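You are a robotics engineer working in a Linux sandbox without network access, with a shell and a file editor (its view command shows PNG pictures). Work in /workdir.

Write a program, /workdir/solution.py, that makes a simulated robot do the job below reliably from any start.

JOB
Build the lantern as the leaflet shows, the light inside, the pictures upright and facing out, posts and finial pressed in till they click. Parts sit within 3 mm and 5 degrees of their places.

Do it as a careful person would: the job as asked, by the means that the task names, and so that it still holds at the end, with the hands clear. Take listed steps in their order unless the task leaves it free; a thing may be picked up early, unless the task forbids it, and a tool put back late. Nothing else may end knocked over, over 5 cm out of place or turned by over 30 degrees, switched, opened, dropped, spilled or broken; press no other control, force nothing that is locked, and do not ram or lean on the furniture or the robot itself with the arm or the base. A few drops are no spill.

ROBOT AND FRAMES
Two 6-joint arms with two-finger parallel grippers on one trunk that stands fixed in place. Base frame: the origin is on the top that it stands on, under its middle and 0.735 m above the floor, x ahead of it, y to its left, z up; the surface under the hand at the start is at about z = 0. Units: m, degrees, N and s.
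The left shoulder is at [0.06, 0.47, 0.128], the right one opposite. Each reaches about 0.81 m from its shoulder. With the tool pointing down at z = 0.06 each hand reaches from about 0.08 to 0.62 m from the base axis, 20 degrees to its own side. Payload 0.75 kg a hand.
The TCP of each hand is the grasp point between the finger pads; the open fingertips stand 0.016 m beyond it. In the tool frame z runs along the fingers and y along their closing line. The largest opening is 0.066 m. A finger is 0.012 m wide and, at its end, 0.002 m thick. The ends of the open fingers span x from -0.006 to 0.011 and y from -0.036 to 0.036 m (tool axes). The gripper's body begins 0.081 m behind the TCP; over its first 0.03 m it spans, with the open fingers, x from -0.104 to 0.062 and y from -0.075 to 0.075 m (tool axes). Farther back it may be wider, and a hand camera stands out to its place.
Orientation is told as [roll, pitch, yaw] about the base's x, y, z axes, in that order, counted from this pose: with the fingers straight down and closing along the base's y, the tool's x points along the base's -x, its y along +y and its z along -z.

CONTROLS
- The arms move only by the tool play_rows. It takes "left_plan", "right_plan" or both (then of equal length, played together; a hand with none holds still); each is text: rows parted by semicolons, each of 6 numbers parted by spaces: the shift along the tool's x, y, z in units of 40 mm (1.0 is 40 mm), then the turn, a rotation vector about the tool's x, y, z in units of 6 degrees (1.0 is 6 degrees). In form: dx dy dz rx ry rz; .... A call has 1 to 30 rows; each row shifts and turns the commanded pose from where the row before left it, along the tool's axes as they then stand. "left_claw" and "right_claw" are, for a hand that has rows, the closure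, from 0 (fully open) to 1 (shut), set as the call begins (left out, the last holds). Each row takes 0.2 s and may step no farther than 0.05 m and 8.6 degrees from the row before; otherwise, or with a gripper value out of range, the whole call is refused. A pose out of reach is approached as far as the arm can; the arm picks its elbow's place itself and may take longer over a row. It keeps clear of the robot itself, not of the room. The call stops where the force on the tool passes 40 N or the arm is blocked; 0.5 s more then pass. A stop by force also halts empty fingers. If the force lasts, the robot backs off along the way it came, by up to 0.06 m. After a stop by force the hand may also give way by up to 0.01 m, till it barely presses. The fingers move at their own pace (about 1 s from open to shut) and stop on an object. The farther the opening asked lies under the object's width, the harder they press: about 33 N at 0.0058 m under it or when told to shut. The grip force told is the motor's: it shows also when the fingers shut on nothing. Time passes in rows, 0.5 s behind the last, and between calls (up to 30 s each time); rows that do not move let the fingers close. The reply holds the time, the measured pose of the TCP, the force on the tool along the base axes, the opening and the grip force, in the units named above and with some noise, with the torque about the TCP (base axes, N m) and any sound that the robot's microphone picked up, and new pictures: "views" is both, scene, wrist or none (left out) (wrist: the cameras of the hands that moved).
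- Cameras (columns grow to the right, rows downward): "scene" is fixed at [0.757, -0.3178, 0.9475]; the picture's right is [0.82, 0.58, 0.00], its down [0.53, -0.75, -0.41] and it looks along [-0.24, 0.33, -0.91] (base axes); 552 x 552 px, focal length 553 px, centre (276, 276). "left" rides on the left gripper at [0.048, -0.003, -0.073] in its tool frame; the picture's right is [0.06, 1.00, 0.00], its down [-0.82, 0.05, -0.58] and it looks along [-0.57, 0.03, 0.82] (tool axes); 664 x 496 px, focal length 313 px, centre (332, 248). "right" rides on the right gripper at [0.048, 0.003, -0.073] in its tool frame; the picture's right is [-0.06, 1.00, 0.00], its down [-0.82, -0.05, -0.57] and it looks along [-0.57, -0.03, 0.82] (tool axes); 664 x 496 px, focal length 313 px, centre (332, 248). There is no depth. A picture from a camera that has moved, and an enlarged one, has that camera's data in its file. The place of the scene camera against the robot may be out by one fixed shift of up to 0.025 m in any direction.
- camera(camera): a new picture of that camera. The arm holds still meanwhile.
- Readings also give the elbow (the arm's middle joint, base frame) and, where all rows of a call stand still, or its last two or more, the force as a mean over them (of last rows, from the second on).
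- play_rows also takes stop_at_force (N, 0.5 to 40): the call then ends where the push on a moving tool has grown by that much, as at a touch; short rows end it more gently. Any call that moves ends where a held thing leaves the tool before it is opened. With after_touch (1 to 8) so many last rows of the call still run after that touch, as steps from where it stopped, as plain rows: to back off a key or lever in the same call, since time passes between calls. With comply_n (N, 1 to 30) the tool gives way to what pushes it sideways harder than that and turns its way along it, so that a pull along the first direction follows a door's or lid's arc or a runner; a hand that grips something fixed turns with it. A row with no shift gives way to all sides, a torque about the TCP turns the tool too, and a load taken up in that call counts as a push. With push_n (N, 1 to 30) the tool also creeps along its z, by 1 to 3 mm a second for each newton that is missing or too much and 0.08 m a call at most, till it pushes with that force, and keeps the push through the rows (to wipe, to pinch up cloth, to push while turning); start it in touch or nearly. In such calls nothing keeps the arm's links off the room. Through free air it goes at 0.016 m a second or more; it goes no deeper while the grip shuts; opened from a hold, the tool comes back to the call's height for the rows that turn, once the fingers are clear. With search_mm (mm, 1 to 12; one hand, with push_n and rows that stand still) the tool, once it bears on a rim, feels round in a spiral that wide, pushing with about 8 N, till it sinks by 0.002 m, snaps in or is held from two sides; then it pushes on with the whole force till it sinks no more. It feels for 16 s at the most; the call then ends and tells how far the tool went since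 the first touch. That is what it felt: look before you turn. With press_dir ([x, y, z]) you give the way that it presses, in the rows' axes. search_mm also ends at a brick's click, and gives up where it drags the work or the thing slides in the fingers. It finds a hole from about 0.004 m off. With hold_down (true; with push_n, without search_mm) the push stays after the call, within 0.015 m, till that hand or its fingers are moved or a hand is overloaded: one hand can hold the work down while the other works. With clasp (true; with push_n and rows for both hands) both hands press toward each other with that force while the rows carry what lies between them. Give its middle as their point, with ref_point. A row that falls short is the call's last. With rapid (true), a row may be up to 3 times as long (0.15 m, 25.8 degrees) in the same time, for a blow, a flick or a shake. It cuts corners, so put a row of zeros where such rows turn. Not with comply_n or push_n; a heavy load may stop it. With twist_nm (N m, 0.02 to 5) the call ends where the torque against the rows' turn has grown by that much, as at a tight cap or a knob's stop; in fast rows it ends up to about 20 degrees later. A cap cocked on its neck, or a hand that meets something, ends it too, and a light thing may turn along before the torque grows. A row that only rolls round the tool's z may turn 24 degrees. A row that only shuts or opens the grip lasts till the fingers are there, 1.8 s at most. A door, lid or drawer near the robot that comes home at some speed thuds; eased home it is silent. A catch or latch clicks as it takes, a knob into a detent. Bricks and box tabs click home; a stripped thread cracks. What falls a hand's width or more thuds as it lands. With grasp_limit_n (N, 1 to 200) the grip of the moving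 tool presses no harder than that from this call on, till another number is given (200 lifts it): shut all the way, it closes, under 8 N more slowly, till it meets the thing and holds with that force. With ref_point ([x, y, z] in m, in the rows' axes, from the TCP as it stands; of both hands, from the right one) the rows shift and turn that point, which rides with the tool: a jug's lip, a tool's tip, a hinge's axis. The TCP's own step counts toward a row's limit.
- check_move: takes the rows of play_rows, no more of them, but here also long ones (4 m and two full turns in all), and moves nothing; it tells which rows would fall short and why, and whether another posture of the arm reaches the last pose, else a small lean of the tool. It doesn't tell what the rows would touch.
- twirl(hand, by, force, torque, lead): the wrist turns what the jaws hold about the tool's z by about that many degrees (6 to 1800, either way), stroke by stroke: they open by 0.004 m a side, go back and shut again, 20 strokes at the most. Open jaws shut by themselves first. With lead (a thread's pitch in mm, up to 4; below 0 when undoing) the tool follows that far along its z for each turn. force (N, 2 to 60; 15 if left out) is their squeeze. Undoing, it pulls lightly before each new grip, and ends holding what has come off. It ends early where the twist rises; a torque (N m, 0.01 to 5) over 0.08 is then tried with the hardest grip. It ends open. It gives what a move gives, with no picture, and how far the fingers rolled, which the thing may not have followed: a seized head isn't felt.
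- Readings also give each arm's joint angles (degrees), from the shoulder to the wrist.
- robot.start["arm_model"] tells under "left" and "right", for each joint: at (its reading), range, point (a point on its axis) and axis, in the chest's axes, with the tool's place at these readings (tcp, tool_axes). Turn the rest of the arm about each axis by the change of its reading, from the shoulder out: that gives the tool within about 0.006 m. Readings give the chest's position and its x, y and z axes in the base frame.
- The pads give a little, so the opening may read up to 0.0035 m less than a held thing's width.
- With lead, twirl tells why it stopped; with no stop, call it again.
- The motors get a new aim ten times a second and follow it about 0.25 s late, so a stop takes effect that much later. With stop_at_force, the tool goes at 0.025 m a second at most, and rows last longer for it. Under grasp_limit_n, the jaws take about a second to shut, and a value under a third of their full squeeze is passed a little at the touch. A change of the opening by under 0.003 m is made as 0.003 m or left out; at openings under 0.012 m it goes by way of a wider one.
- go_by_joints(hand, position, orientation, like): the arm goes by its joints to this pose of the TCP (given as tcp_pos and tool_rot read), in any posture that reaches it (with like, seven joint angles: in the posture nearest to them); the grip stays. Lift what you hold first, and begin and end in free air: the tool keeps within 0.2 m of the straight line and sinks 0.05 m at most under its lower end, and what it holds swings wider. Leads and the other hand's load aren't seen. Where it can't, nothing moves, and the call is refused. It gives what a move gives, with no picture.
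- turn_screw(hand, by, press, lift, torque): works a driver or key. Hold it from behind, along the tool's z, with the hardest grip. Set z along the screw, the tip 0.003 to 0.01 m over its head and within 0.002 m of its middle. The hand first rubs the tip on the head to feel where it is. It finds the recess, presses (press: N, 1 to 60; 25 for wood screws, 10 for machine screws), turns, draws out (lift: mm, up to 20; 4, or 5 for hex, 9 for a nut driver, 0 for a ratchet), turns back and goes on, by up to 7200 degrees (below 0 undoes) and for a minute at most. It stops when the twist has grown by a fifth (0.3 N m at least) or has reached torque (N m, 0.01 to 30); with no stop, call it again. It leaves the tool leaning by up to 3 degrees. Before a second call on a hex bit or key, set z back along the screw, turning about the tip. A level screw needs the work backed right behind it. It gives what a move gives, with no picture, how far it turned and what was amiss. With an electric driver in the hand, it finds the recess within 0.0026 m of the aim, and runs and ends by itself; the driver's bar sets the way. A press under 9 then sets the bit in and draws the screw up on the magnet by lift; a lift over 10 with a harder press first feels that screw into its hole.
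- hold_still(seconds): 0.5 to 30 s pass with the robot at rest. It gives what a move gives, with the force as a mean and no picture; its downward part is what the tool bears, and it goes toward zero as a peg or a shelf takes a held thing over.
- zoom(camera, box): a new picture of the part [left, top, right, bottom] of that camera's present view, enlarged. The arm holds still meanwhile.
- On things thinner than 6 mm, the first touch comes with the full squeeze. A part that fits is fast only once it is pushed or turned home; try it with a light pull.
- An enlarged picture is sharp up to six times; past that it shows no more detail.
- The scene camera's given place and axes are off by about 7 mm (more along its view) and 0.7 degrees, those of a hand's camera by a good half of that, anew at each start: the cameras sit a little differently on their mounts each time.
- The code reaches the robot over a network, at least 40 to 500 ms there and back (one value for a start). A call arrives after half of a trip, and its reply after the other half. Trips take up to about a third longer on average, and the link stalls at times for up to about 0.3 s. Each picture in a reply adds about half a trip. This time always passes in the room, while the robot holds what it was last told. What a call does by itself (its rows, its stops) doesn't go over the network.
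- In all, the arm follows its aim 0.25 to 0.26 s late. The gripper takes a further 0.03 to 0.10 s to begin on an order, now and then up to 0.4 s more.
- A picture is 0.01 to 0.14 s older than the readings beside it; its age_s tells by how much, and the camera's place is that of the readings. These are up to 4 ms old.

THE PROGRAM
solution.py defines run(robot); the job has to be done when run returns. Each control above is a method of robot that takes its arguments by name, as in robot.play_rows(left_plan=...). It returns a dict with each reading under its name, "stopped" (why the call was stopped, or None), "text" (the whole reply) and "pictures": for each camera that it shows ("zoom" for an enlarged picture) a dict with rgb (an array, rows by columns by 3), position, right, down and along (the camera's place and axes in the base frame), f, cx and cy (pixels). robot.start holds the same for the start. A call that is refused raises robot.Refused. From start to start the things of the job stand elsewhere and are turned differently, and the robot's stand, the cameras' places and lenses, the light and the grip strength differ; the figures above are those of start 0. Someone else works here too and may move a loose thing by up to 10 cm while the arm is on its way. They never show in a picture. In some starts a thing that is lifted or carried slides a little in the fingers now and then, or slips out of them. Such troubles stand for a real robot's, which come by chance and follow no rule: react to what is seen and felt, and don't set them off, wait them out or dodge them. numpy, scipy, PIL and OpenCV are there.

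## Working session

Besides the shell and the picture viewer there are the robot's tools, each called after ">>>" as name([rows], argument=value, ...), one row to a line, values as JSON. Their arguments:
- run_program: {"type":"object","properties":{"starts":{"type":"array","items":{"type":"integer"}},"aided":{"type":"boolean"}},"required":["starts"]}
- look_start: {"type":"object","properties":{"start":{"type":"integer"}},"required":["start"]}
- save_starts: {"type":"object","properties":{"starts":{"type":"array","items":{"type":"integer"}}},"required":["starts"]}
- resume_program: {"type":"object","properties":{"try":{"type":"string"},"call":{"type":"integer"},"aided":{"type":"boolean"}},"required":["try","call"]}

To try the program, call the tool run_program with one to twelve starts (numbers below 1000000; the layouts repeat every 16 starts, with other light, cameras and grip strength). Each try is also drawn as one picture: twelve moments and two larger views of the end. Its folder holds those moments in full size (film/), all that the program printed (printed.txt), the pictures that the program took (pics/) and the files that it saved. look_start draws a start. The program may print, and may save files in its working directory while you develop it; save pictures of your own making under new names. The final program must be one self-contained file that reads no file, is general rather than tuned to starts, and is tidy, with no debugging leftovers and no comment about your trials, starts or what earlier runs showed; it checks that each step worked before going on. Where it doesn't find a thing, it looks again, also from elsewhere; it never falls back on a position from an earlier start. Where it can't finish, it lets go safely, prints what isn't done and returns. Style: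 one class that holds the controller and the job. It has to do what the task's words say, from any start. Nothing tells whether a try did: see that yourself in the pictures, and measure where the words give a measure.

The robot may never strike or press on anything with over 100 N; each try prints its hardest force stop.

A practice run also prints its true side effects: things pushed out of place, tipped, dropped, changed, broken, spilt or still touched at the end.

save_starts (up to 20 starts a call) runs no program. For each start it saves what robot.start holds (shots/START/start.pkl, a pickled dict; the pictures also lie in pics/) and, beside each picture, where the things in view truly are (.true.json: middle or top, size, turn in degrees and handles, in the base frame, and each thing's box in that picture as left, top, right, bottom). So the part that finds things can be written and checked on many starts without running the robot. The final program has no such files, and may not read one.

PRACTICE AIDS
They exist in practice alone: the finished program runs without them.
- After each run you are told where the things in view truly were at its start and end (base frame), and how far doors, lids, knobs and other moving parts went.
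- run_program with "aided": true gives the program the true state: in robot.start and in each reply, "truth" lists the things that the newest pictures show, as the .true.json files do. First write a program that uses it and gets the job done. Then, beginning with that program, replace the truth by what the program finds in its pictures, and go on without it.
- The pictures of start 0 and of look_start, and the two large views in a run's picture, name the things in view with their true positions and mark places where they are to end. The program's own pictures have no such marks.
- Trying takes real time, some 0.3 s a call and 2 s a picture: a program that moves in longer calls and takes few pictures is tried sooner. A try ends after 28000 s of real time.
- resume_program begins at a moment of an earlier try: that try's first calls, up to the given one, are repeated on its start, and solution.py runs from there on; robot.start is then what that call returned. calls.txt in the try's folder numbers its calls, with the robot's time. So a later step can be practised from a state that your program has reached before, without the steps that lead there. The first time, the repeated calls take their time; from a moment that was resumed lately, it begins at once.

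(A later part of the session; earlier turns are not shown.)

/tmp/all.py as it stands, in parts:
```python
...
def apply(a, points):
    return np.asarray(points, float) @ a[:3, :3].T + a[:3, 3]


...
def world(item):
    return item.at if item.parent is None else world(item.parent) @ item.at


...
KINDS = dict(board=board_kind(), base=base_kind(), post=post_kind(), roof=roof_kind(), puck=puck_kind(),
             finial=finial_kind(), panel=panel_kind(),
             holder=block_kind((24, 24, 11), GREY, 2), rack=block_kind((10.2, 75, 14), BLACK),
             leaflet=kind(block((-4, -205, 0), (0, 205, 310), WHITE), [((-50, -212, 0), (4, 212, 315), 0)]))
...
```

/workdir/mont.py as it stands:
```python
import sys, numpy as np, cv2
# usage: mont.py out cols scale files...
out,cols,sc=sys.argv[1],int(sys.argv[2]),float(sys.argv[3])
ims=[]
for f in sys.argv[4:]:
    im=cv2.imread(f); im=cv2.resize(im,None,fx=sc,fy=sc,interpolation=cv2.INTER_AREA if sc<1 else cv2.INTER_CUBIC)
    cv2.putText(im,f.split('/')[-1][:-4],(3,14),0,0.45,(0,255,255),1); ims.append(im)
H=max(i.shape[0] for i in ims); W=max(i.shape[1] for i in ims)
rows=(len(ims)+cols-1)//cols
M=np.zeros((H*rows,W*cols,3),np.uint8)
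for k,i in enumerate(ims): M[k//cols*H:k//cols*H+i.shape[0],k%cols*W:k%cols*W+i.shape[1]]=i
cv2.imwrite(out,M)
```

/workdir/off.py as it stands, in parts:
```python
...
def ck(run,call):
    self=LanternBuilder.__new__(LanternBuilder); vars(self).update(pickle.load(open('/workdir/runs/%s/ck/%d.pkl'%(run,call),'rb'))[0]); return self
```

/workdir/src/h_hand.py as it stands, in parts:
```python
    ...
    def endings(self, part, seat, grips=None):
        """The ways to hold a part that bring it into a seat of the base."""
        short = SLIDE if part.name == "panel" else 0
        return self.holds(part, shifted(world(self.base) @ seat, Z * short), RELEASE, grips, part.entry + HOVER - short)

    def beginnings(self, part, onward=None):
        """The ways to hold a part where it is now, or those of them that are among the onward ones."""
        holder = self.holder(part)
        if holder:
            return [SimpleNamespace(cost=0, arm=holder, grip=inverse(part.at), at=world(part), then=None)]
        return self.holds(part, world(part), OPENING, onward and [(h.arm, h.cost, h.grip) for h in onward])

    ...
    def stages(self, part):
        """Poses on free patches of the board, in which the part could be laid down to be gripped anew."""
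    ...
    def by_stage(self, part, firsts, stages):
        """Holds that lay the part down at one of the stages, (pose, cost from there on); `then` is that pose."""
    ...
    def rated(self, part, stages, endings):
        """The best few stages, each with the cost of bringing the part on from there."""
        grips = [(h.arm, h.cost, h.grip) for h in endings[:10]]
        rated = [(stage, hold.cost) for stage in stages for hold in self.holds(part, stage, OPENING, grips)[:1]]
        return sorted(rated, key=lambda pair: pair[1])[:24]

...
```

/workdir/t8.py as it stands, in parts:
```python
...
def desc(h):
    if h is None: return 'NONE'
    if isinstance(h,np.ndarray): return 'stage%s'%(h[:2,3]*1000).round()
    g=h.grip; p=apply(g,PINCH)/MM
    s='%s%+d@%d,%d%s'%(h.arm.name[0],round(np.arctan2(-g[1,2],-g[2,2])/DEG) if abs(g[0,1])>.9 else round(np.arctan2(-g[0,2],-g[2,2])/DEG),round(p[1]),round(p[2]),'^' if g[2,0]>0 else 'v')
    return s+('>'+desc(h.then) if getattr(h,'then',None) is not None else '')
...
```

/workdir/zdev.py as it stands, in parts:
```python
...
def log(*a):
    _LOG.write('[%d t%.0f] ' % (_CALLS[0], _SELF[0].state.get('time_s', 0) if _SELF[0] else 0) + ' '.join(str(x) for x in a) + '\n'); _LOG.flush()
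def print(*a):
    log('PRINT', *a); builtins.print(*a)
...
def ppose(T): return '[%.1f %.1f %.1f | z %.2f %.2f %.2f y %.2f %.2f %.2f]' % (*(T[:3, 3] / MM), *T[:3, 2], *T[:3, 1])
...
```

```bash
cd /workdir
ls runs/033_start90/film | tail -4; python3 mont.py v/a.png 3 0.8 $(for s in 90 91 94; do ls runs/033_start$s/pics/*zoom*.png | tail -1; done) $(for s in 90 91 94; do ls runs/033_start$s/film/* | tail -1; done); for s in 90 91 94; do echo == $s; grep -n "DROP\|PRINT\|retrace\|glance\|recognise\|plan " runs/033_start$s/log.txt | sed -n '/DROP/,$p' | cut -c1-170 | head -40; done
```

```text
08_1208s.png
09_1491s.png
10_1749s.png
11_1982s.png
== 90
620:[351 t698] DROP panel over [469.6 -106.1 132.2 | z 0.00 0.00 1.00 y 1.00 0.01 -0.00]
623:[354 t702] PRINT Setback: forced drop.
629:[358 t730] glance base 0.83/222
630:[359 t730] glance roof 0.93/189
631:[360 t730] glance finial 0.98/50
632:[360 t730] > retrace panel base [-0.0 -38.0 0.0 | z -0.00 -0.00 1.00 y 1.00 -0.00 -0.00]
640:[366 t742] glance panel 0.37/51
641:[366 t742] > retrace panel board [0.1 127.9 -0.1 | z 0.05 -0.00 1.00 y 0.00 1.00 0.00]
649:[371 t753] glance panel 0.47/118
651:[374 t753] recognise #73 panel 1 [ 0.43 -0.01  0.03] 0.78 [449.3 -1.5 15.7 | z -0.77 -0.34 0.54 y 0.44 -0.89 0.08]
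652:[375 t753] recognise #74 panel 1 [ 0.43 -0.01  0.03] 0.82 [432.0 24.9 17.9 | z -0.16 -0.60 0.79 y 0.98 -0.16 0.07]
657:[381 t802] recognise #75 panel 1 [ 0.43 -0.01  0.03] 0.91 [451.0 -9.3 18.2 | z -0.71 -0.39 0.59 y 0.39 -0.91 -0.13]
665:[386 t827] recognise #77 panel 2 [ 0.42 -0.03  0.04] 0.53 [456.2 -18.2 28.8 | z -0.68 -0.40 0.61 y 0.41 -0.90 -0.14]
668:[386 t827] PRINT Setback: the panel is not to be found.
674:[389 t866] glance base 0.81/252
675:[390 t866] glance roof 0.93/189
676:[391 t866] glance finial 0.98/50
677:[391 t866] > retrace panel base [-0.0 -38.0 0.0 | z -0.00 -0.00 1.00 y 1.00 -0.00 -0.00]
684:[397 t878] glance panel 0.29/35
685:[397 t878] > retrace panel board [0.1 127.9 -0.1 | z 0.05 -0.00 1.00 y 0.00 1.00 0.00]
693:[402 t888] glance panel 0.48/126
695:[405 t888] recognise #80 panel 1 [ 0.43 -0.01  0.03] 0.82 [449.5 -3.4 13.2 | z -0.77 -0.34 0.55 y 0.44 -0.89 0.07]
696:[406 t888] recognise #81 panel 1 [ 0.43 -0.01  0.03] 0.77 [431.2 -48.5 10.0 | z 0.09 0.21 0.97 y -1.00 0.04 0.08]
701:[412 t940] recognise #82 panel 1 [ 0.43 -0.01  0.03] 0.81 [449.3 -3.2 15.5 | z -0.75 -0.35 0.56 y 0.44 -0.90 0.01]
702:[413 t940] recognise #83 panel 1 [ 0.43 -0.01  0.03] 0.75 [450.0 -7.5 15.7 | z -0.72 -0.37 0.58 y 0.38 -0.92 -0.12]
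709:[418 t979] recognise #85 panel 1 [0.7  0.27 0.03] 0.79 [666.1 254.3 0.4 | z 0.70 0.00 0.72 y -0.15 0.98 0.14]
710:[419 t979] recognise #86 panel 1 [0.51 0.14 0.03] 0.79 [503.2 189.0 12.1 | z 0.19 -0.40 0.90 y 0.98 0.07 -0.18]
716:[424 t996] recognise #88 panel 1 [ 0.56 -0.25  0.03] 0.75 [589.8 -251.7 28.9 | z -0.83 -0.01 0.56 y 0.01 -1.00 -0.00]
722:[429 t1006] recognise #90 panel 1 [ 0.54 -0.01  0.03] 0.83 [512.7 82.1 10.9 | z -0.08 -0.02 1.00 y -0.92 -0.39 -0.08]
723:[430 t1006] recognise #91 panel 1 [0.44 0.21 0.03] 0.62 [429.0 227.2 11.3 | z -0.01 -0.03 1.00 y -1.00 -0.01 -0.01]
724:[431 t1006] recognise #92 panel 1 [0.23 0.18 0.03] 0.50 [141.2 140.7 1.5 | z 1.00 -0.00 0.00 y -0.00 1.00 -0.00]
725:[432 t1006] recognise #93 panel 1 [0.51 0.13 0.03] 0.90 [496.6 124.8 15.3 | z 0.03 0.84 0.54 y -1.00 0.00 0.05]
731:[437 t1033] recognise #95 panel 1 [ 0.41 -0.26  0.03] 0.50 [380.5 -243.8 21.6 | z 0.35 0.01 0.94 y -0.13 0.99 0.04]
738:[443 t1050] recognise #97 panel 1 [ 0.68 -0.03  0.03] 0.84 [670.3 8.7 -0.1 | z -0.10 0.03 0.99 y -0.00 1.00 -0.03]
739:[444 t1050] recognise #98 panel 1 [0.6  0.14 0.03] 0.76 [581.6 191.3 12.2 | z 0.13 -0.85 0.51 y 0.98 0.01 -0.22]
740:[445 t1050] recognise #99 panel 1 [0.22 0.17 0.03] 0.75 [84.9 128.6 1.6 | z 1.00 -0.06 0.00 y 0.06 1.00 0.01]
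741:[446 t1050] recognise #100 panel 1 [ 0.71 -0.42  0.03] 0.88 [703.4 -375.8 4.0 | z -0.06 -0.80 0.60 y 1.00 -0.07 -0.00]
748:[451 t1073] recognise #102 panel 1 [ 0.51 -0.2   0.03] 0.49 [481.5 -194.8 8.4 | z 0.02 0.21 0.98 y -0.97 0.23 -0.03]
755:[457 t1090] recognise #104 panel 1 [0.4  0.15 0.03] 0.36 [397.2 145.5 12.4 | z -0.08 0.23 0.97 y -0.86 0.48 -0.18]
756:[458 t1090] recognise #105 panel 1 [0.6  0.07 0.03] 1.00 [629.6 3.7 1.5 | z -0.01 1.00 -0.00 y -1.00 -0.01 0.00]
== 91
296:[168 t344] DROP post mid [563.9 -128.1 92.0 | z -0.03 -0.03 1.00 y 0.01 1.00 0.03]
299:[171 t348] PRINT Setback: forced drop.
305:[174 t362] glance base 0.93/204
306:[175 t362] glance roof 0.94/180
307:[176 t362] glance finial 1.00/31
308:[176 t362] > retrace post base [38.0 -38.0 0.0 | z -0.00 -0.00 1.00 y -0.00 1.00 -0.00]
315:[182 t373] glance post 0.02/59
316:[182 t373] > retrace post board [85.0 -125.0 11.0 | z 0.00 0.00 1.00 y 0.00 1.00 0.00]
318:[184 t373] glance post 0.01/125
320:[187 t373] recognise #40 post 1 [ 0.57 -0.07  0.03] 0.98 [561.4 -107.5 18.9 | z 0.26 0.97 0.03 y -0.97 0.26 -0.00]
323:[189 t373] recognise #41 post 2 [ 0.57 -0.07  0.02] 0.83 [561.5 -107.3 19.1 | z 0.25 0.97 0.00 y -0.97 0.25 -0.01]
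326:[189 t373]   plan post None
327:[189 t373] PRINT Setback: no grip brings the post to its place.
333:[193 t409] glance base 0.92/203
334:[194 t409] glance roof 0.93/180
335:[195 t409] glance finial 1.00/30
336:[195 t409] > retrace post base [38.0 -38.0 0.0 | z -0.00 -0.00 1.00 y -0.00 1.00 -0.00]
344:[200 t419] glance post 0.16/45
345:[200 t419] > retrace post board [85.0 -125.0 11.0 | z 0.00 0.00 1.00 y 0.00 1.00 0.00]
347:[202 t419] glance post 0.03/99
349:[205 t419] recognise #43 post 1 [ 0.57 -0.07  0.03] 0.98 [561.4 -107.5 19.0 | z 0.25 0.97 0.01 y -0.97 0.25 -0.00]
352:[207 t419] recognise #44 post 2 [ 0.57 -0.07  0.02] 0.73 [561.4 -107.4 18.9 | z 0.25 0.97 -0.00 y -0.97 0.25 -0.01]
355:[207 t419]   plan post None
356:[207 t419] PRINT Setback: no grip brings the post to its place.
362:[210 t453] glance base 0.90/210
363:[211 t453] glance roof 0.93/181
364:[212 t453] glance finial 0.99/31
365:[212 t453] > retrace post base [38.0 -38.0 0.0 | z -0.00 -0.00 1.00 y -0.00 1.00 -0.00]
372:[217 t464] glance post 0.06/65
373:[217 t464] > retrace post board [85.0 -125.0 11.0 | z 0.00 0.00 1.00 y 0.00 1.00 0.00]
375:[219 t464] glance post 0.04/170
377:[222 t464] recognise #46 post 1 [ 0.57 -0.07  0.03] 0.97 [561.4 -107.5 19.0 | z 0.25 0.97 0.00 y -0.97 0.25 -0.01]
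380:[224 t464] recognise #47 post 2 [ 0.57 -0.07  0.02] 0.80 [561.4 -107.5 19.0 | z 0.25 0.97 -0.00 y -0.97 0.25 -0.01]
383:[224 t464]   plan post None
384:[224 t464] PRINT Setback: no grip brings the post to its place.
390:[227 t497] glance base 0.90/204
391:[228 t497] glance roof 0.94/182
392:[229 t497] glance finial 1.00/31
393:[229 t497] > retrace post base [38.0 -38.0 0.0 | z -0.00 -0.00 1.00 y -0.00 1.00 -0.00]
400:[234 t506] glance post 0.13/55
== 94
999:[546 t840] DROP roof mid [466.1 -129.8 159.3 | z -0.09 -0.43 0.90 y -0.99 -0.03 -0.11]
1002:[549 t844] PRINT Setback: forced drop.
1008:[552 t855] glance base 0.94/209
1009:[553 t855] glance finial 0.93/35
1010:[553 t855] > retrace roof base [0.0 0.0 80.0 | z 0.00 -0.00 1.00 y 0.00 -1.00 0.00]
1018:[558 t863] glance roof 0.08/206
1020:[561 t863] recognise #115 roof 1 [ 0.42 -0.21  0.03] 0.39 [442.6 -209.8 13.8 | z 0.28 0.07 0.96 y -0.05 1.00 -0.06]
1025:[566 t876] recognise #116 roof 1 [ 0.42 -0.21  0.03] 0.31 [441.3 -212.2 12.0 | z 0.09 -0.10 0.99 y 0.01 0.99 0.10]
1032:[571 t883] recognise #118 roof 1 [ 0.71 -0.27  0.03] 0.24 [744.2 -391.7 9.5 | z 0.07 -0.22 0.97 y -0.52 0.83 0.22]
1033:[572 t883] recognise #119 roof 1 [ 0.49 -0.29  0.03] 0.00 [487.3 -321.5 11.0 | z -0.00 -0.00 1.00 y 0.00 1.00 -0.00]
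1038:[575 t892] PRINT Setback: the base is not where it was.
1044:[578 t904] glance base 0.92/348
1045:[579 t904] glance finial 0.92/35
1046:[579 t904] > retrace roof base [0.0 0.0 80.0 | z 0.00 -0.00 1.00 y 0.00 -1.00 0.00]
1054:[584 t912] glance roof 0.21/214
1056:[587 t912] recognise #121 roof 1 [ 0.42 -0.21  0.03] 0.30 [441.4 -208.5 16.8 | z -0.04 0.07 1.00 y -0.06 1.00 -0.07]
1061:[592 t925] recognise #122 roof 1 [ 0.42 -0.21  0.03] 0.30 [439.6 -213.2 11.4 | z -0.03 -0.13 0.99 y 0.02 0.99 0.13]
1068:[597 t933] recognise #124 roof 1 [ 0.71 -0.27  0.03] 0.27 [745.8 -410.9 0.1 | z 0.00 0.01 1.00 y -0.33 0.94 -0.01]
1069:[598 t933] recognise #125 roof 1 [ 0.49 -0.23  0.03] 0.00 [491.1 -267.2 11.0 | z -0.00 -0.00 1.00 y 0.00 1.00 -0.00]
1076:[603 t942] recognise #127 roof 1 [0.47 0.12 0.03] 0.00 [476.6 150.3 11.0 | z -0.00 -0.00 1.00 y 0.00 1.00 -0.00]
1083:[608 t948] recognise #129 roof 1 [ 0.58 -0.36  0.03] 0.00 [612.0 -513.8 0.0 | z -0.00 -0.00 1.00 y 0.00 1.00 -0.00]
1101:[622 t976] recognise #133 roof 1 [ 0.47 -0.23  0.03] 0.61 [447.3 -220.2 11.0 | z 0.00 -0.00 1.00 y -0.03 1.00 0.00]
1108:[628 t987] recognise #135 roof 1 [ 0.43 -0.25  0.03] 0.16 [430.8 -262.7 11.0 | z -0.00 0.00 1.00 y -0.19 0.98 -0.00]
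1115:[633 t995] recognise #137 roof 1 [ 0.43 -0.2   0.03] 0.32 [424.9 -199.1 11.0 | z -0.00 0.00 1.00 y 0.06 1.00 -0.00]
1118:[633 t995] PRINT Setback: the roof is not to be found.
1124:[636 t1009] glance base 0.91/352
1125:[637 t1009] glance finial 0.93/35
1126:[637 t1009] > retrace roof base [0.0 0.0 80.0 | z 0.00 -0.00 1.00 y 0.00 -1.00 0.00]
1134:[642 t1017] glance roof 0.21/229
1136:[645 t1017] recognise #139 roof 1 [ 0.41 -0.21  0.03] 0.62 [410.2 -206.4 35.1 | z -0.61 0.04 0.79 y 0.05 1.00 -0.00]
1141:[650 t1030] recognise #140 roof 1 [ 0.41 -0.21  0.03] 0.33 [422.7 -206.1 11.0 | z -0.03 0.01 1.00 y 0.05 1.00 -0.01]
1148:[655 t1038] recognise #142 roof 1 [ 0.49 -0.23  0.03] 0.00 [491.0 -265.2 11.0 | z -0.00 -0.00 1.00 y 0.00 1.00 -0.00]
1155:[660 t1046] recognise #144 roof 1 [0.46 0.29 0.03] 0.00 [460.9 446.9 0.0 | z -0.00 -0.00 1.00 y 0.00 1.00 -0.00]
1162:[665 t1052] recognise #146 roof 1 [ 0.71 -0.56  0.03] 0.50 [772.9 -748.2 0.0 | z -0.00 -0.00 1.00 y -0.86 0.51 -0.00]
1163:[666 t1052] recognise #147 roof 1 [ 0.57 -0.33  0.03] 0.00 [580.5 -372.4 11.0 | z -0.00 -0.00 1.00 y 0.00 1.00 -0.00]
1188:[685 t1089] recognise #152 roof 1 [ 0.42 -0.27  0.03] 0.19 [436.1 -279.2 11.0 | z -0.00 0.01 1.00 y -0.39 0.92 -0.01]
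1196:[690 t1096] recognise #154 roof 1 [ 0.42 -0.11  0.03] 0.29 [463.4 -95.3 11.1 | z 0.01 0.00 1.00 y -0.03 1.00 0.00]
1199:[690 t1096] PRINT Setback: the roof is not to be found.
1205:[693 t1109] glance base 0.91/352
1206:[694 t1109] glance finial 0.93/35
```

View /workdir/v/a.png

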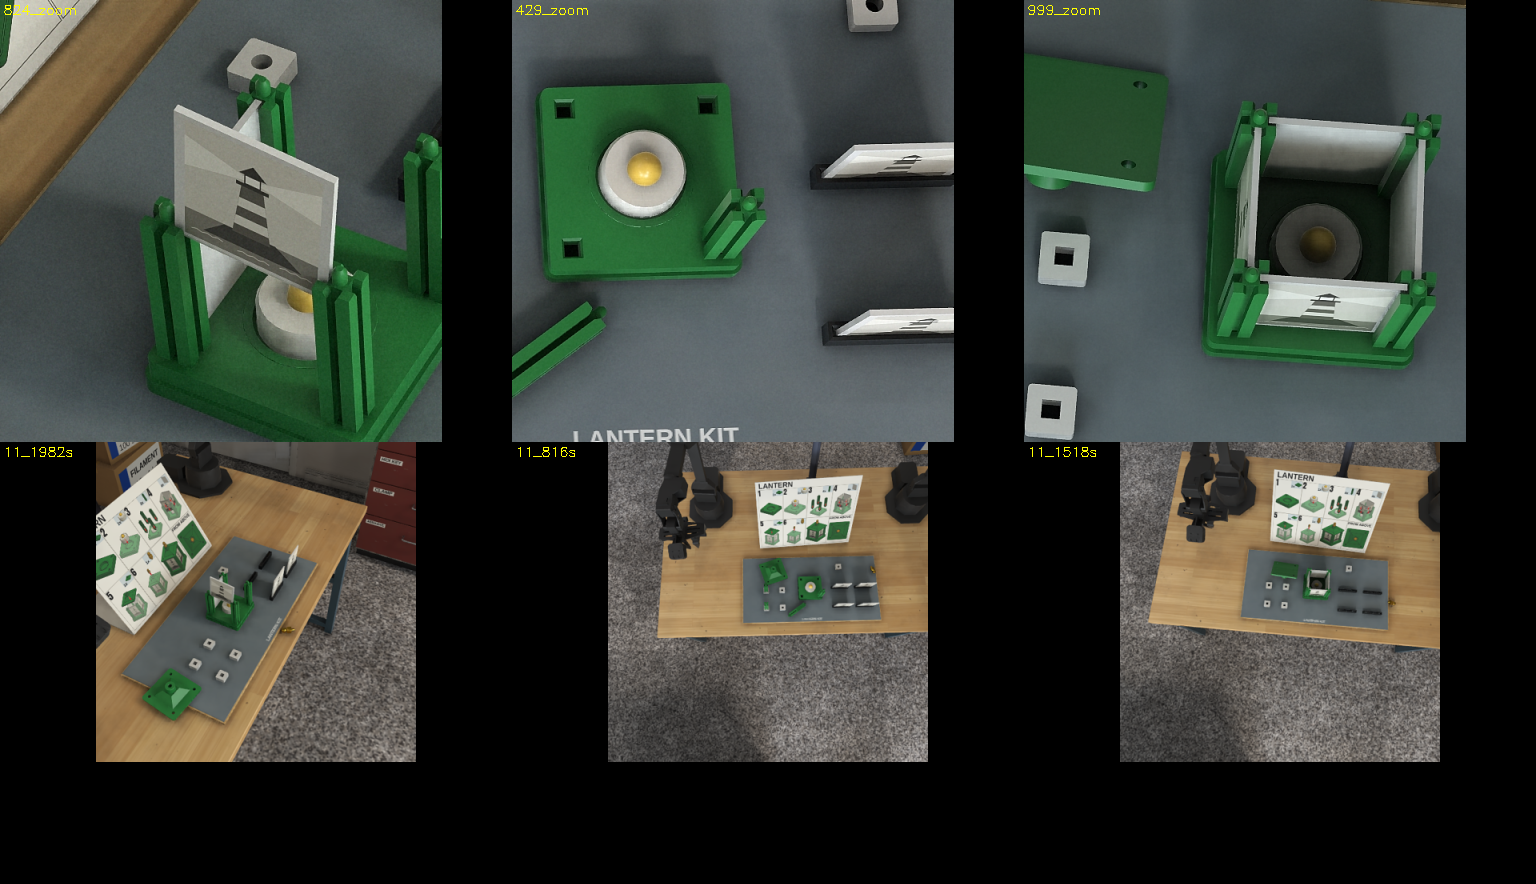

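```bash
cd /workdir && sed -n '400,530p' runs/033_start91/log.txt | grep -v "drive\|scene moved\|base moved" | cut -c1-210; ls runs/033_start91/ck
```

```text
[234 t506] glance post 0.13/55
[234 t506] > retrace post board [85.0 -125.0 11.0 | z 0.00 0.00 1.00 y 0.00 1.00 0.00]
[234 t506] > watch right [ 556.1 -145.8   62. ]
[236 t506] glance post 0.01/119
[236 t506] > spot post <generator object LanternBuilder.search_views at 0x7f83871c4040>
[239 t506] recognise #49 post 1 [ 0.57 -0.07  0.03] 0.97 [564.1 -109.1 33.2 | z 0.23 0.97 -0.09 y -0.97 0.23 0.01]
[239 t506] > study post
[239 t506] > watch right [573.3 -70.3  29.6]
[241 t506] recognise #50 post 2 [ 0.57 -0.07  0.03] 0.77 [581.5 -30.0 19.0 | z -0.25 -0.97 0.00 y 0.97 -0.25 0.01]
[241 t506] CHECKPOINT post 241
[241 t506] =========== INSTALL post [38.0 -38.0 0.0 | z 0.00 0.00 1.00 y 0.00 1.00 0.00]
[241 t506]   plan post right 2.0 
[241 t506] > take right post [-11.4 -0.0 71.0 | z 0.77 -0.00 -0.64 y -0.00 -1.00 0.00]
[241 t506] > reach_for right post [-11.4 -0.0 71.0 | z 0.77 -0.00 -0.64 y -0.00 -1.00 0.00]
[241 t506] > travel right [556.8 -123.6 61.1 | z 0.17 0.62 -0.77 y -0.97 0.25 -0.01] right_claw=0.5152
[244 t537] measure #51 right:0.97/195 scene:0.93/284 lantern 0.98/179
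[244 t537]      right moved (0.8 0.2 0.7 | 0.0 -0.1 -0.0) sd (0.1 0.1 0.1 | 0.1 0.1 0.1)
[244 t537]      post moved (-0.0 -0.2 0.3 | 0.1 0.2 -0.0) sd (0.2 0.3 0.5 | 0.4 0.5 0.2) sup 0.82/119 [581.5 -30.2 19.3 | z -0.25 -0.97 -0.00 y 0.97 -0.25 0.01]
[244 t537] > glide right [561.2 -107.6 41.4 | z 0.17 0.62 -0.77 y -0.97 0.25 -0.01]
[247 t541] measure #52 right:0.96/173 scene:0.92/260 lantern 0.96/154
[247 t541]      right moved (-0.6 -0.3 -0.4 | -0.0 0.0 0.0) sd (0.1 0.1 0.1 | 0.1 0.1 0.1)
[247 t541]      post moved (-0.1 -0.1 -0.2 | -0.1 0.0 0.0) sd (0.2 0.3 0.3 | 0.3 0.5 0.1) sup 0.83/115 [581.4 -30.3 19.1 | z -0.25 -0.97 0.00 y 0.97 -0.25 0.01]
[247 t541] > glide right [563.5 -99.0 30.5 | z 0.17 0.62 -0.77 y -0.97 0.25 -0.01]
[250 t547]   claw right 0.0 -> 15.2 33.0
[250 t547] > glide right [565.0 -98.7 67.4 | z 0.18 0.63 -0.76 y -0.97 0.26 -0.01] step=0.008
[253 t550] measure #53 right:0.92/215 scene:0.93/218 lantern 0.97/225
[253 t550]      right moved (-0.1 0.3 0.2 | 0.0 -0.1 -0.0) sd (0.2 0.3 0.1 | 0.1 0.1 0.1)
[253 t550]      post moved (-0.5 0.2 -0.0 | -0.1 -0.2 -0.3) sd (0.4 0.2 0.4 | 0.4 0.3 0.3) sup 0.77/100 [584.1 -29.6 53.9 | z -0.25 -0.97 -0.00 y 0.97 -0.25 0.01]
[253 t550]   plan post right 0.0 
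[253 t550] > carry right [38.0 -38.0 0.0 | z -0.00 -0.00 1.00 y -0.00 1.00 -0.00]
[253 t550] > watch left [509.5 -60.   38. ] [[496.3 -60.4 132.8 | z 0.76 0.02 -0.65 y 0.02 -1.00 -0.01],[496.3 -60.4 108.8 | z 0.76 0.02 -0.65 y 0.02 -1.00 -0.01],[465.8 -61.1 134.7 | z 0.76 0.02 -0.65 y 0.02 -
[253 t550] > travel left [445.8 91.5 147.0 | z 0.14 -0.82 -0.55 y -0.29 0.50 -0.82]
[256 t559] measure #54 left:0.88/330 lantern 0.92/185
[256 t559]      left moved (0.6 0.1 0.8 | 0.1 -0.1 0.2) sd (0.5 0.4 0.4 | 0.1 0.1 0.1)
[256 t559]      right moved (0.1 -0.1 0.1 | 0.0 -0.0 -0.0) sd (0.6 0.8 0.5 | 0.1 0.1 0.1)
[256 t559] > travel right [496.3 -60.4 132.8 | z 0.76 0.02 -0.65 y 0.02 -1.00 -0.01]
[261 t569] measure #55 left:0.92/561 right:0.89/261 scene:0.96/277 lantern 0.95/580
[261 t569]      left moved (0.2 0.1 -0.1 | -0.0 -0.0 -0.0) sd (0.2 0.1 0.1 | 0.0 0.0 0.0)
[261 t569]      right moved (-0.4 0.3 -0.3 | -0.0 -0.1 0.2) sd (0.1 0.1 0.1 | 0.0 0.1 0.0)
[261 t569]      post moved (0.2 0.2 0.0 | -0.2 0.0 0.0) sd (0.2 0.2 0.2 | 0.3 0.1 0.3) sup 0.78/152 [509.9 -60.8 61.2 | z -0.00 0.00 1.00 y -0.01 1.00 -0.00]
[261 t569]    _g (0.4 -1.0 32.1 | -0.1 -0.1 -0.0)
[261 t569] > enter right [[38.0 -38.0 13.0 | z -0.00 -0.00 1.00 y -0.00 1.00 -0.00],[38.0 -38.0 11.0 | z -0.00 -0.00 1.00 y -0.00 1.00 -0.00],[38.0 -38.0 9.0 | z -0.00 -0.00 1.00 y -0.00 1.00 -0.00],[38.0 -38.0
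[261 t569] > land right [496.3 -60.2 112.7 | z 0.76 0.02 -0.65 y 0.02 -1.00 -0.01]
[265 t575] measure #56 left:0.92/525 right:0.89/225 scene:0.96/269 lantern 0.97/585
[265 t575]      left moved (-0.0 0.1 -0.1 | 0.1 0.0 -0.0) sd (0.1 0.1 0.1 | 0.0 0.0 0.0)
[265 t575]      right moved (-0.1 -0.1 0.1 | 0.0 -0.0 0.0) sd (0.1 0.1 0.1 | 0.1 0.0 0.0)
[265 t575]      post moved (-0.0 0.0 0.1 | -0.0 0.0 0.0) sd (0.2 0.2 0.2 | 0.3 0.1 0.3) sup 0.77/129 [510.2 -59.2 42.9 | z 0.00 -0.00 1.00 y -0.01 1.00 0.00]
[265 t575]    _g (0.6 0.6 0.9 | 0.0 0.1 -0.2)
[265 t575] > land right [496.2 -60.2 112.8 | z 0.76 0.02 -0.65 y 0.02 -1.00 -0.01]
[269 t581] measure #57 left:0.92/524 right:0.90/220 scene:0.94/273 lantern 0.95/592
[269 t581]      left moved (0.0 -0.0 0.0 | 0.0 -0.0 0.0) sd (0.1 0.1 0.1 | 0.0 0.0 0.0)
[269 t581]      right moved (0.0 0.1 -0.0 | -0.0 -0.0 -0.0) sd (0.1 0.1 0.1 | 0.1 0.0 0.0)
[269 t581]      post moved (0.0 -0.1 -0.1 | 0.1 -0.0 -0.0) sd (0.2 0.2 0.2 | 0.3 0.1 0.3) sup 0.80/127 [509.8 -59.3 41.2 | z 0.00 -0.00 1.00 y -0.01 1.00 0.00]
[269 t581]    _g (0.3 0.5 -0.8 | 0.1 0.1 0.2)
[269 t581] > land right [496.2 -60.2 112.7 | z 0.76 0.02 -0.65 y 0.02 -1.00 -0.01] [[496.2 -60.2 110.7 | z 0.76 0.02 -0.65 y 0.02 -1.00 -0.01],[496.2 -60.2 108.7 | z 0.76 0.02 -0.65 y 0.02 -1.00 -0.01],[496.2 -
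[270 t589] > press right [2]
[275 t592] measure #58 left:0.94/458 right:0.86/202 scene:0.93/314 lantern 0.95/573
[275 t592]      left moved (-0.3 -0.1 0.1 | -0.0 0.0 -0.0) sd (0.1 0.1 0.1 | 0.0 0.0 0.0)
[275 t592]      right moved (0.2 -0.2 0.1 | 0.0 -0.1 -0.0) sd (0.1 0.1 0.1 | 0.1 0.1 0.0)
[275 t592]      post moved (-0.2 -0.0 -0.2 | 0.1 -0.2 -0.0) sd (0.2 0.2 0.2 | 0.3 0.1 0.3) sup 0.77/113 [510.9 -58.4 29.9 | z -0.01 -0.00 1.00 y -0.02 1.00 0.00]
[275 t592]    _g (1.2 1.3 0.9 | 0.2 -0.8 0.6)
[275 t592] > press right range(12, 37, 4)
[283 t607] > let_go right base
[285 t610]   claw right 28.0 -> 28.0 0.2
[285 t610] > glide right [465.2 -60.7 125.0 | z 0.78 0.03 -0.63 y 0.03 -1.00 -0.00]
[289 t612] measure #59 left:0.93/499 right:0.90/262 scene:0.94/298 lantern 0.94/671
[289 t612]      left moved (0.1 0.0 0.1 | -0.0 0.0 0.0) sd (0.1 0.1 0.1 | 0.0 0.0 0.0)
[289 t612]      right moved (-0.2 0.1 -0.0 | -0.0 -0.0 -0.0) sd (0.1 0.1 0.1 | 0.0 0.1 0.0)
[289 t612]      post moved (0.4 1.0 -0.0 | -0.1 -0.1 0.8) sd (0.2 0.2 0.2 | 0.2 0.2 0.5) sup 0.88/103 [509.5 -59.3 29.0 | z -0.00 0.00 1.00 y -0.03 1.00 -0.00]
[289 t612]    SEATED (0.4 1.0 -0.0 | -0.1 -0.1 0.8)
[289 t612] > press_home post
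[289 t612] > reach_for right post [-10.4 -0.0 94.7 | z 0.64 0.00 -0.77 y 0.00 -1.00 0.00]
[289 t612] > travel right [473.0 -60.7 154.4 | z 0.64 0.01 -0.77 y 0.01 -1.00 -0.00] right_claw=0.5152
[292 t619] measure #60 right:0.97/326 scene:0.95/289 lantern 0.95/358
[292 t619]      right moved (0.6 -0.2 0.4 | 0.0 -0.1 -0.0) sd (0.2 0.1 0.2 | 0.0 0.1 0.0)
[292 t619]      post moved (0.4 1.1 0.1 | -0.0 -0.0 0.5) sd (0.4 0.2 0.5 | 0.2 0.3 0.7) sup 0.89/30 [509.5 -59.3 29.1 | z -0.00 0.00 1.00 y -0.02 1.00 -0.00]
[292 t619] > glide right [490.0 -59.6 134.5 | z 0.64 0.01 -0.77 y 0.02 -1.00 0.00]
[295 t623] measure #61 right:0.96/273 scene:0.96/267 lantern 0.94/249
[295 t623]      right moved (-0.1 0.1 0.1 | 0.1 -0.1 -0.1) sd (0.1 0.1 0.2 | 0.0 0.1 0.0)
[295 t623]      post moved (-0.0 -0.0 0.1 | 0.0 0.0 0.1) sd (0.3 0.3 0.5 | 0.2 0.3 0.6) sup 0.96/21 [509.5 -59.3 29.2 | z -0.00 -0.00 1.00 y -0.02 1.00 0.00]
[295 t623] > glide right [499.1 -59.5 124.0 | z 0.64 0.01 -0.77 y 0.02 -1.00 -0.00]
[298 t630]   claw right 0.0 -> 6.8 32.6
[298 t630] > press right [10,20,26,31]
[306 t644]   claw right 28.0 -> 27.8 0.0
[306 t644] > glide right [478.3 -58.3 224.9 | z 0.75 0.08 -0.65 y 0.06 -1.00 -0.06]
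[310 t646]    WIDE base 2 0.77
[310 t646]    WIDE post 1 0.21
[310 t646] measure #62 left:0.82/527 right:0.98/261 scene:0.94/329 lantern 0.88/787
[310 t646]      left moved (-0.0 0.1 -0.3 | 0.0 0.0 0.0) sd (0.1 0.1 0.1 | 0.0 0.0 0.0)
[310 t646]      right moved (0.1 0.9 -0.0 | -0.1 -0.0 0.1) sd (0.4 0.5 0.3 | 0.1 0.1 0.1)
[310 t646]      post moved (-0.3 -3.8 0.3 | -0.2 -11.1 -1.9) sd (0.6 0.5 0.5 | 0.5 0.4 1.3) sup 0.21/64 [508.8 -65.2 29.3 | z -0.19 0.00 0.98 y 0.02 1.00 0.00]
[310 t646]    SEATED (0.0 0.0 0.0 | 0.0 0.0 0.0)
[310 t646] PRINT Setback: the post does not sit in its place.
[310 t646] > recover
[310 t646] > travel left [360.1 470.0 258.0 | z 0.00 0.00 -1.00 y 0.00 1.00 0.00]
[311 t657] > travel right [360.1 -470.0 258.0 | z 0.00 0.00 -1.00 y 0.00 1.00 0.00]
[313 t664] glance base 0.93/199
[314 t664] glance roof 0.94/166
[315 t664] glance finial 1.00/30
[315 t664] > retrace post base [38.0 -38.0 0.0 | z -0.00 -0.00 1.00 y -0.00 1.00 -0.00]
[315 t664] > watch right [509.1 -61.4  69. ]
[315 t664] > travel right [434.4 -82.0 156.6 | z 0.60 0.16 -0.79 y -0.26 0.97 0.00]
103.pkl
150.pkl
189.pkl
207.pkl
224.pkl
241.pkl
333.pkl
356.pkl
376.pkl
42.pkl
56.pkl
```

```bash
cd /workdir && cat src/e_arm.py | sed -n 1,90p; cat t8.py | head -40
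```

```text
# ---------------------------------------------------------------- the arm

UPPER, CRANK, FORE, HAND = np.hypot(0.3, 0.06), np.arctan2(0.06, 0.3), 0.3, 0.2
LOWEST = np.array([-100, -60, 27, -140, 18, -168]) * DEG
HIGHEST = np.array([100, 67, 150, 140, 121, 168]) * DEG
LEVER = np.array([0.6, 0.6, 0.45, 0.22, 0.22, 0.1])
STIFFNESS = np.array([43, 265, 227, 78, 37, 10.4])
FRICTION = np.array([0.25, 0.7, 0.45, 0.15, 0.17, 0.28]) * DEG
RUN_UP = np.array([0.45, 0.4, 0.6, 1.0, 1.0, 1.0]) * DEG


def chain(shoulder, q):
    """The tool's pose, and a point and the direction of each joint's axis."""
    swing = about_z(q[0])
    fore = swing @ about_y(q[1] + q[2])
    elbow = shoulder + UPPER * swing @ about_y(q[1] + CRANK)[:, 2]
    wrist = elbow + FORE * fore[:, 2]
    rolled = fore @ about_z(q[3])
    rot = rolled @ about_y(q[4]) @ about_z(q[5])
    points = np.array([shoulder, shoulder, elbow, wrist, wrist, wrist])
    axes = np.array([Z, swing[:, 1], swing[:, 1], fore[:, 2], rolled[:, 1], rot[:, 2]])
    return pose(wrist + HAND * rot[:, 2], rot), points, axes


def jacobian(shoulder, q):
    tool, points, axes = chain(shoulder, q)
    return np.c_[np.cross(axes, tool[:3, 3] - points), axes].T


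def joints_for(shoulder, tool, near=None):
    """Joint angles for a tool pose, elbow up; beyond reach the arm is simply stretched."""
    wrist = tool[:3, 3] - HAND * tool[:3, 2] - shoulder
    bend = np.arccos(np.clip((wrist @ wrist - UPPER ** 2 - FORE ** 2) / (2 * UPPER * FORE), -1, 1))
    lean = np.arctan2(np.hypot(*wrist[:2]), wrist[2]) - np.arctan2(FORE * np.sin(bend), UPPER + FORE * np.cos(bend))
    swing = np.arctan2(wrist[1], wrist[0])
    m = (about_z(swing) @ about_y(lean + bend)).T @ tool[:3, :3]
    q = np.array([swing, lean - CRANK, bend + CRANK, np.arctan2(m[1, 2], m[0, 2]),
                  np.arccos(np.clip(m[2, 2], -1, 1)), np.arctan2(m[2, 1], -m[2, 0])])
    return q if near is None else near + (q - near + np.pi) % (2 * np.pi) - np.pi


def in_range(q, margin=0.0):
    return bool((q > LOWEST + margin).all() and (q < HIGHEST - margin).all())


def weight_levers(shoulder, q):
    """The moment of the arm's own weight about each joint, in N m."""
    tool, points, axes = chain(shoulder, q)
    places = np.array([(points[1] + points[2]) / 2, (points[2] + points[3]) / 2,
                       apply(tool, (-0.01, 0, -0.12))])
    loads = np.array([0.72, 0.62, 0.52])[:, None] * -9.8 * Z
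    borne = (0, 0, 1, 2, 2, 2)
    return np.array([axes[j] @ np.cross(places[borne[j]:] - points[j], loads[borne[j]:]).sum(axis=0)
                     for j in range(6)])


def row_text(poses):
    rows = []
    for a, b in zip(poses, poses[1:]):
        step = inverse(a) @ b
        rows.append(" ".join("%.5f" % v for v in np.r_[step[:3, 3] / 0.04, turn_vector(step[:3, :3]) / (6 * DEG)]))
    return ";".join(rows)


def arm_balls(shoulder, q, balls):
    """The hand's balls and some along the two links, in the world."""
    tool, points, _ = chain(shoulder, q)
    shares = np.linspace(0, 1, 6)[1:, None]
    links = np.vstack([points[1] + shares * (points[2] - points[1]), points[2] + shares * (points[3] - points[2])])
    return np.vstack([placed(tool, balls), np.c_[links, np.full(len(links), 0.037)]])


def span(a, b):
    """About how far the hand goes between two sets of joint angles."""
    return np.linalg.norm((b - a) * LEVER)


# ---------------------------------------------------------------- learning an arm's errors

def nearness(a, b, width):
    return np.exp(-0.5 * cdist(a * LEVER, b * LEVER, "sqeuclidean") / width ** 2)


def posture(shoulder, q, mileage):
    """The ways in which the true tool pose may differ from the read one: everywhere, nearby, by play."""
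    rates, whole = jacobian(shoulder, q), pivoted(chain(shoulder, q)[0][:3, 3] - shoulder)
    return SimpleNamespace(
        q=q, mileage=mileage,
        everywhere=np.c_[whole @ np.sqrt(spread(12, 0.5)), rates * 1.5 * DEG,
                         rates * weight_levers(shoulder, q) * 0.2 * DEG],
exec(open('off.py').read())
def desc(h):
    if h is None: return 'NONE'
    if isinstance(h,np.ndarray): return 'stage%s'%(h[:2,3]*1000).round()
    g=h.grip; p=apply(g,PINCH)/MM
    s='%s%+d@%d,%d%s'%(h.arm.name[0],round(np.arctan2(-g[1,2],-g[2,2])/DEG) if abs(g[0,1])>.9 else round(np.arctan2(-g[0,2],-g[2,2])/DEG),round(p[1]),round(p[2]),'^' if g[2,0]>0 else 'v')
    return s+('>'+desc(h.then) if getattr(h,'then',None) is not None else '')
if __name__=='__main__':
  for n in map(int,sys.argv[1:]):
    self=fake(n); print(n,'y0',self.board.at[1,3])
    for parts,seats in self.steps():
        parts,seats=list(parts),list(seats)
        while parts:
            t=time.time(); k,part=self.next_pair(parts,seats)
            h=self.plan(part,seats[k]); print('  ',part.name,(part.at[:2,3]*1000).round(),'->',(seats[k][:2,3]*1000).round(),desc(h),h and round(h.cost,1),'%.0fs'%(time.time()-t))
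            part.parent,part.at=self.base,seats.pop(k); parts=[p for p in parts if p is not part]
```

```bash
cd /workdir && cat > t30.py <<'E'
exec(open('t8.py').read().split("if __name__")[0])
s=ck('033_start91',189); part=[p for p in s.posts if p.seat is not None and not p.seated][0]
for k,v in KINDS['post'].items(): setattr(part,k,v)
print(ppose(world(part)))
t=time.time()
e=s.endings(part,part.seat); print('endings',[(desc(h),round(h.cost,1)) for h in e])
f=s.beginnings(part); print('firsts',[(desc(h),round(h.cost,1)) for h in f])
st=s.stages(part); print(len(st),'stages',sorted({tuple(apply(a,part.middle)[:2].round(2)) for a in st}))
r=s.rated(part,st,e); print('rated',[(round(c,1)) for _,c in r])
print([(desc(h),round(h.cost,1)) for h in s.by_stage(part,f,r)],time.time()-t)
E
python3 t30.py
```

```text
[561.5 -107.3 19.1 | z 0.25 0.97 0.00 y -0.97 0.25 -0.01]
endings [('r+40@0,66^', np.float64(0.6)), ('r+30@0,66^', np.float64(0.7)), ('r+50@0,66^', np.float64(1.0)), ('r+60@0,66^', np.float64(1.4)), ('r-30@0,66v', np.float64(1.5)), ('r-40@0,66v', np.float64(1.6)), ('r+20@0,66^', np.float64(1.9)), ('r-50@0,66v', np.float64(2.0)), ('r+70@0,66^', np.float64(2.3)), ('r-60@0,66v', np.float64(2.4)), ('l+60@0,66^', np.float64(2.6)), ('r-70@0,66v', np.float64(3.2)), ('l+70@0,66^', np.float64(3.2)), ('r-20@0,66v', np.float64(3.4)), ('l+50@0,66^', np.float64(3.7)), ('l-60@0,66v', np.float64(4.2)), ('r-80@0,66v', np.float64(4.6)), ('l-70@0,66v', np.float64(5.5)), ('l-50@0,66v', np.float64(6.6)), ('l-80@0,66v', np.float64(6.9)), ('r-90@0,66v', np.float64(8.3))]
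firsts [('r-120@0,66v', np.float64(12.8))]
0 stages []
rated []
[] 0.1457195281982422
```

```bash
cd /workdir && python3 - <<'E'
import glob,re,collections
d=collections.defaultdict(list)
for f in glob.glob('runs/0[23][0-9]_start*/log.txt'):
    if f[5:8]<'028': continue
    for l in open(f):
        m=re.search(r'recognise #\d+ (\w+) (\d) \[.*?\] ([\d.]+)',l)
        if m: d[m[1],m[2]].append(float(m[3]))
import numpy as np
for k,v in sorted(d.items()):
    v=np.array(v); print(k,len(v),np.histogram(v,[0,.5,.55,.6,.65,.7,.75,.8,.85,.9,1.01])[0])
E
grep -h "glance" runs/033_start*/log.txt | grep -v "base\|finial 0.9\|finial 1.0\|roof 0.9" | awk '{print $4,$5}' | sort | uniq -c | sort -k2,3 | awk '{printf "%s:%s ", $2,$3}' | cut -c1-2500; echo; grep -A12 "> retrace" runs/033_start8[4589]/log.txt runs/033_start8[67]/log.txt | grep "retrace\|glance" | cut -c1-120
```

```text
('finial', '1') 155 [57  0  0  1  2  3  1  2  4 85]
('finial', '2') 83 [ 4  0  1  1  1  0  0  3  9 64]
('panel', '1') 76 [ 8  3  2  1  4  4 15 22  8  9]
('panel', '2') 7 [1 1 3 1 1 0 0 0 0 0]
('post', '1') 34 [18  0  0  0  0  0  6  0  1  9]
('post', '2') 14 [3 0 0 0 0 2 2 2 0 5]
('puck', '1') 136 [40  4  1  3  0  1  2  2  4 79]
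('puck', '2') 76 [ 1  0  0  2  0  0  1  4 19 49]
('roof', '1') 133 [49  4  0  4  1  0  0  1 20 54]
('roof', '2') 64 [ 1  0  0  0  0  0  0  1  2 60]
finial:0.00/0 finial:0.01/70 finial:0.02/81 finial:0.11/28 finial:0.15/50 finial:0.74/20 finial:0.74/28 finial:0.75/19 finial:0.75/27 finial:0.75/28 finial:0.76/27 finial:0.77/27 finial:0.77/29 finial:0.78/22 finial:0.79/27 finial:0.80/27 finial:0.80/42 finial:0.81/27 finial:0.83/27 finial:0.86/31 finial:0.87/22 finial:0.87/23 finial:0.87/83 finial:0.88/23 finial:0.88/30 finial:0.89/29 panel:0.00/0 panel:0.24/34 panel:0.29/35 panel:0.35/127 panel:0.37/51 panel:0.40/121 panel:0.40/52 panel:0.41/49 panel:0.46/127 panel:0.47/118 panel:0.47/45 panel:0.48/111 panel:0.48/126 panel:0.57/111 panel:0.57/42 panel:0.86/50 panel:0.92/12 panel:0.93/14 panel:0.94/16 panel:0.95/21 panel:0.97/35 panel:0.98/44 panel:0.99/120 panel:1.00/13 panel:1.00/15 panel:1.00/17 panel:1.00/19 panel:1.00/23 panel:1.00/24 panel:1.00/44 post:0.00/0 post:0.01/111 post:0.01/119 post:0.01/125 post:0.02/40 post:0.02/59 post:0.03/99 post:0.04/170 post:0.04/70 post:0.06/35 post:0.06/65 post:0.07/124 post:0.13/55 post:0.16/45 post:0.50/22 post:0.57/67 post:0.64/4 post:0.66/1 post:0.74/1 post:0.74/2 post:0.75/5 post:0.77/14 post:0.83/5 post:0.83/57 post:0.85/3 post:0.85/6 post:0.88/51 post:0.89/3 post:0.90/25 post:0.90/35 post:0.92/23 post:0.92/39 post:0.92/5 post:0.93/10 post:0.94/16 post:0.95/9 post:0.96/118 post:0.96/46 post:0.96/54 post:0.96/55 post:0.97/36 post:1.00/0 post:1.00/1 post:1.00/11 post:1.00/12 post:1.00/21 post:1.00/36 post:1.00/5 post:1.00/6 post:1.00/7 post:1.00/8 puck:0.00/0 puck:0.00/127 puck:0.47/42 puck:0.82/139 puck:0.87/54 puck:0.97/33 puck:0.97/35 roof:0.00/0 roof:0.08/206 roof:0.08/241 roof:0.09/211 roof:0.20/231 roof:0.21/214 roof:0.21/229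 roof:0.22/222 roof:0.78/47 roof:0.83/69 roof:0.84/110 roof:0.84/145 roof:0.84/55 roof:0.84/79 roof:0.85/145 roof:0.85/44 roof:0.86/119 roof:0.86/44 roof:0.86/69 roof:0.86/89 roof:0.87/113 roof:0.87/139 roof:0.87/141 roof:0.88/112 roof:0.88/146 roof:0.88/150 roof:0.89/143 roof:0.89/151 roof:0.89/185 roof:0.89/187 roof:0.89/188 roof:0.89/48 roof:1.00/102 roof:1.00/149 roof:1.00/150 roof:1.00/151 roof:1.00/152 roof:1.00/153 roof:1.00/154 roof:1.00/155 roof:1.00/156 roof:1.00/31 roof:1.00/85 roof:1.00/91 roof:1.00/99 

runs/033_start84/log.txt:[128 t255] > retrace post board [7.0 -125.0 11.0 | z 0.00 0.00 1.00 y 0.00 1.00 0.00]
runs/033_start84/log.txt-[133 t262] glance post 0.96/118
runs/033_start85/log.txt:[225 t441] > retrace post base [-38.0 38.0 0.0 | z -0.00 0.00 1.00 y -1.00 0.00 0.00]
runs/033_start85/log.txt-[230 t451] glance post 0.96/54
runs/033_start88/log.txt:[377 t594] > retrace panel board [0.3 128.7 -0.1 | z 0.04 0.00 1.00 y 0.00 1.00 -0.00]
runs/033_start88/log.txt-[383 t604] glance panel 0.99/120
runs/033_start89/log.txt:[689 t1180] > retrace finial base [0.0 0.0 118.0 | z 0.00 -0.00 1.00 y 0.13 0.99 -0.00]
runs/033_start89/log.txt-[694 t1188] glance finial 0.87/83
runs/033_start86/log.txt:[66 t130] > retrace puck base [-0.0 -0.0 -10.0 | z -0.00 0.00 1.00 y -0.92 -0.38 0.00]
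runs/033_start86/log.txt-[71 t137] glance puck 0.82/139
runs/033_start87/log.txt:[530 t869] > retrace roof base [0.0 0.0 80.0 | z -0.00 0.00 1.00 y -0.00 -1.00 -0.00]
runs/033_start87/log.txt-[535 t875] glance roof 0.96/226
```

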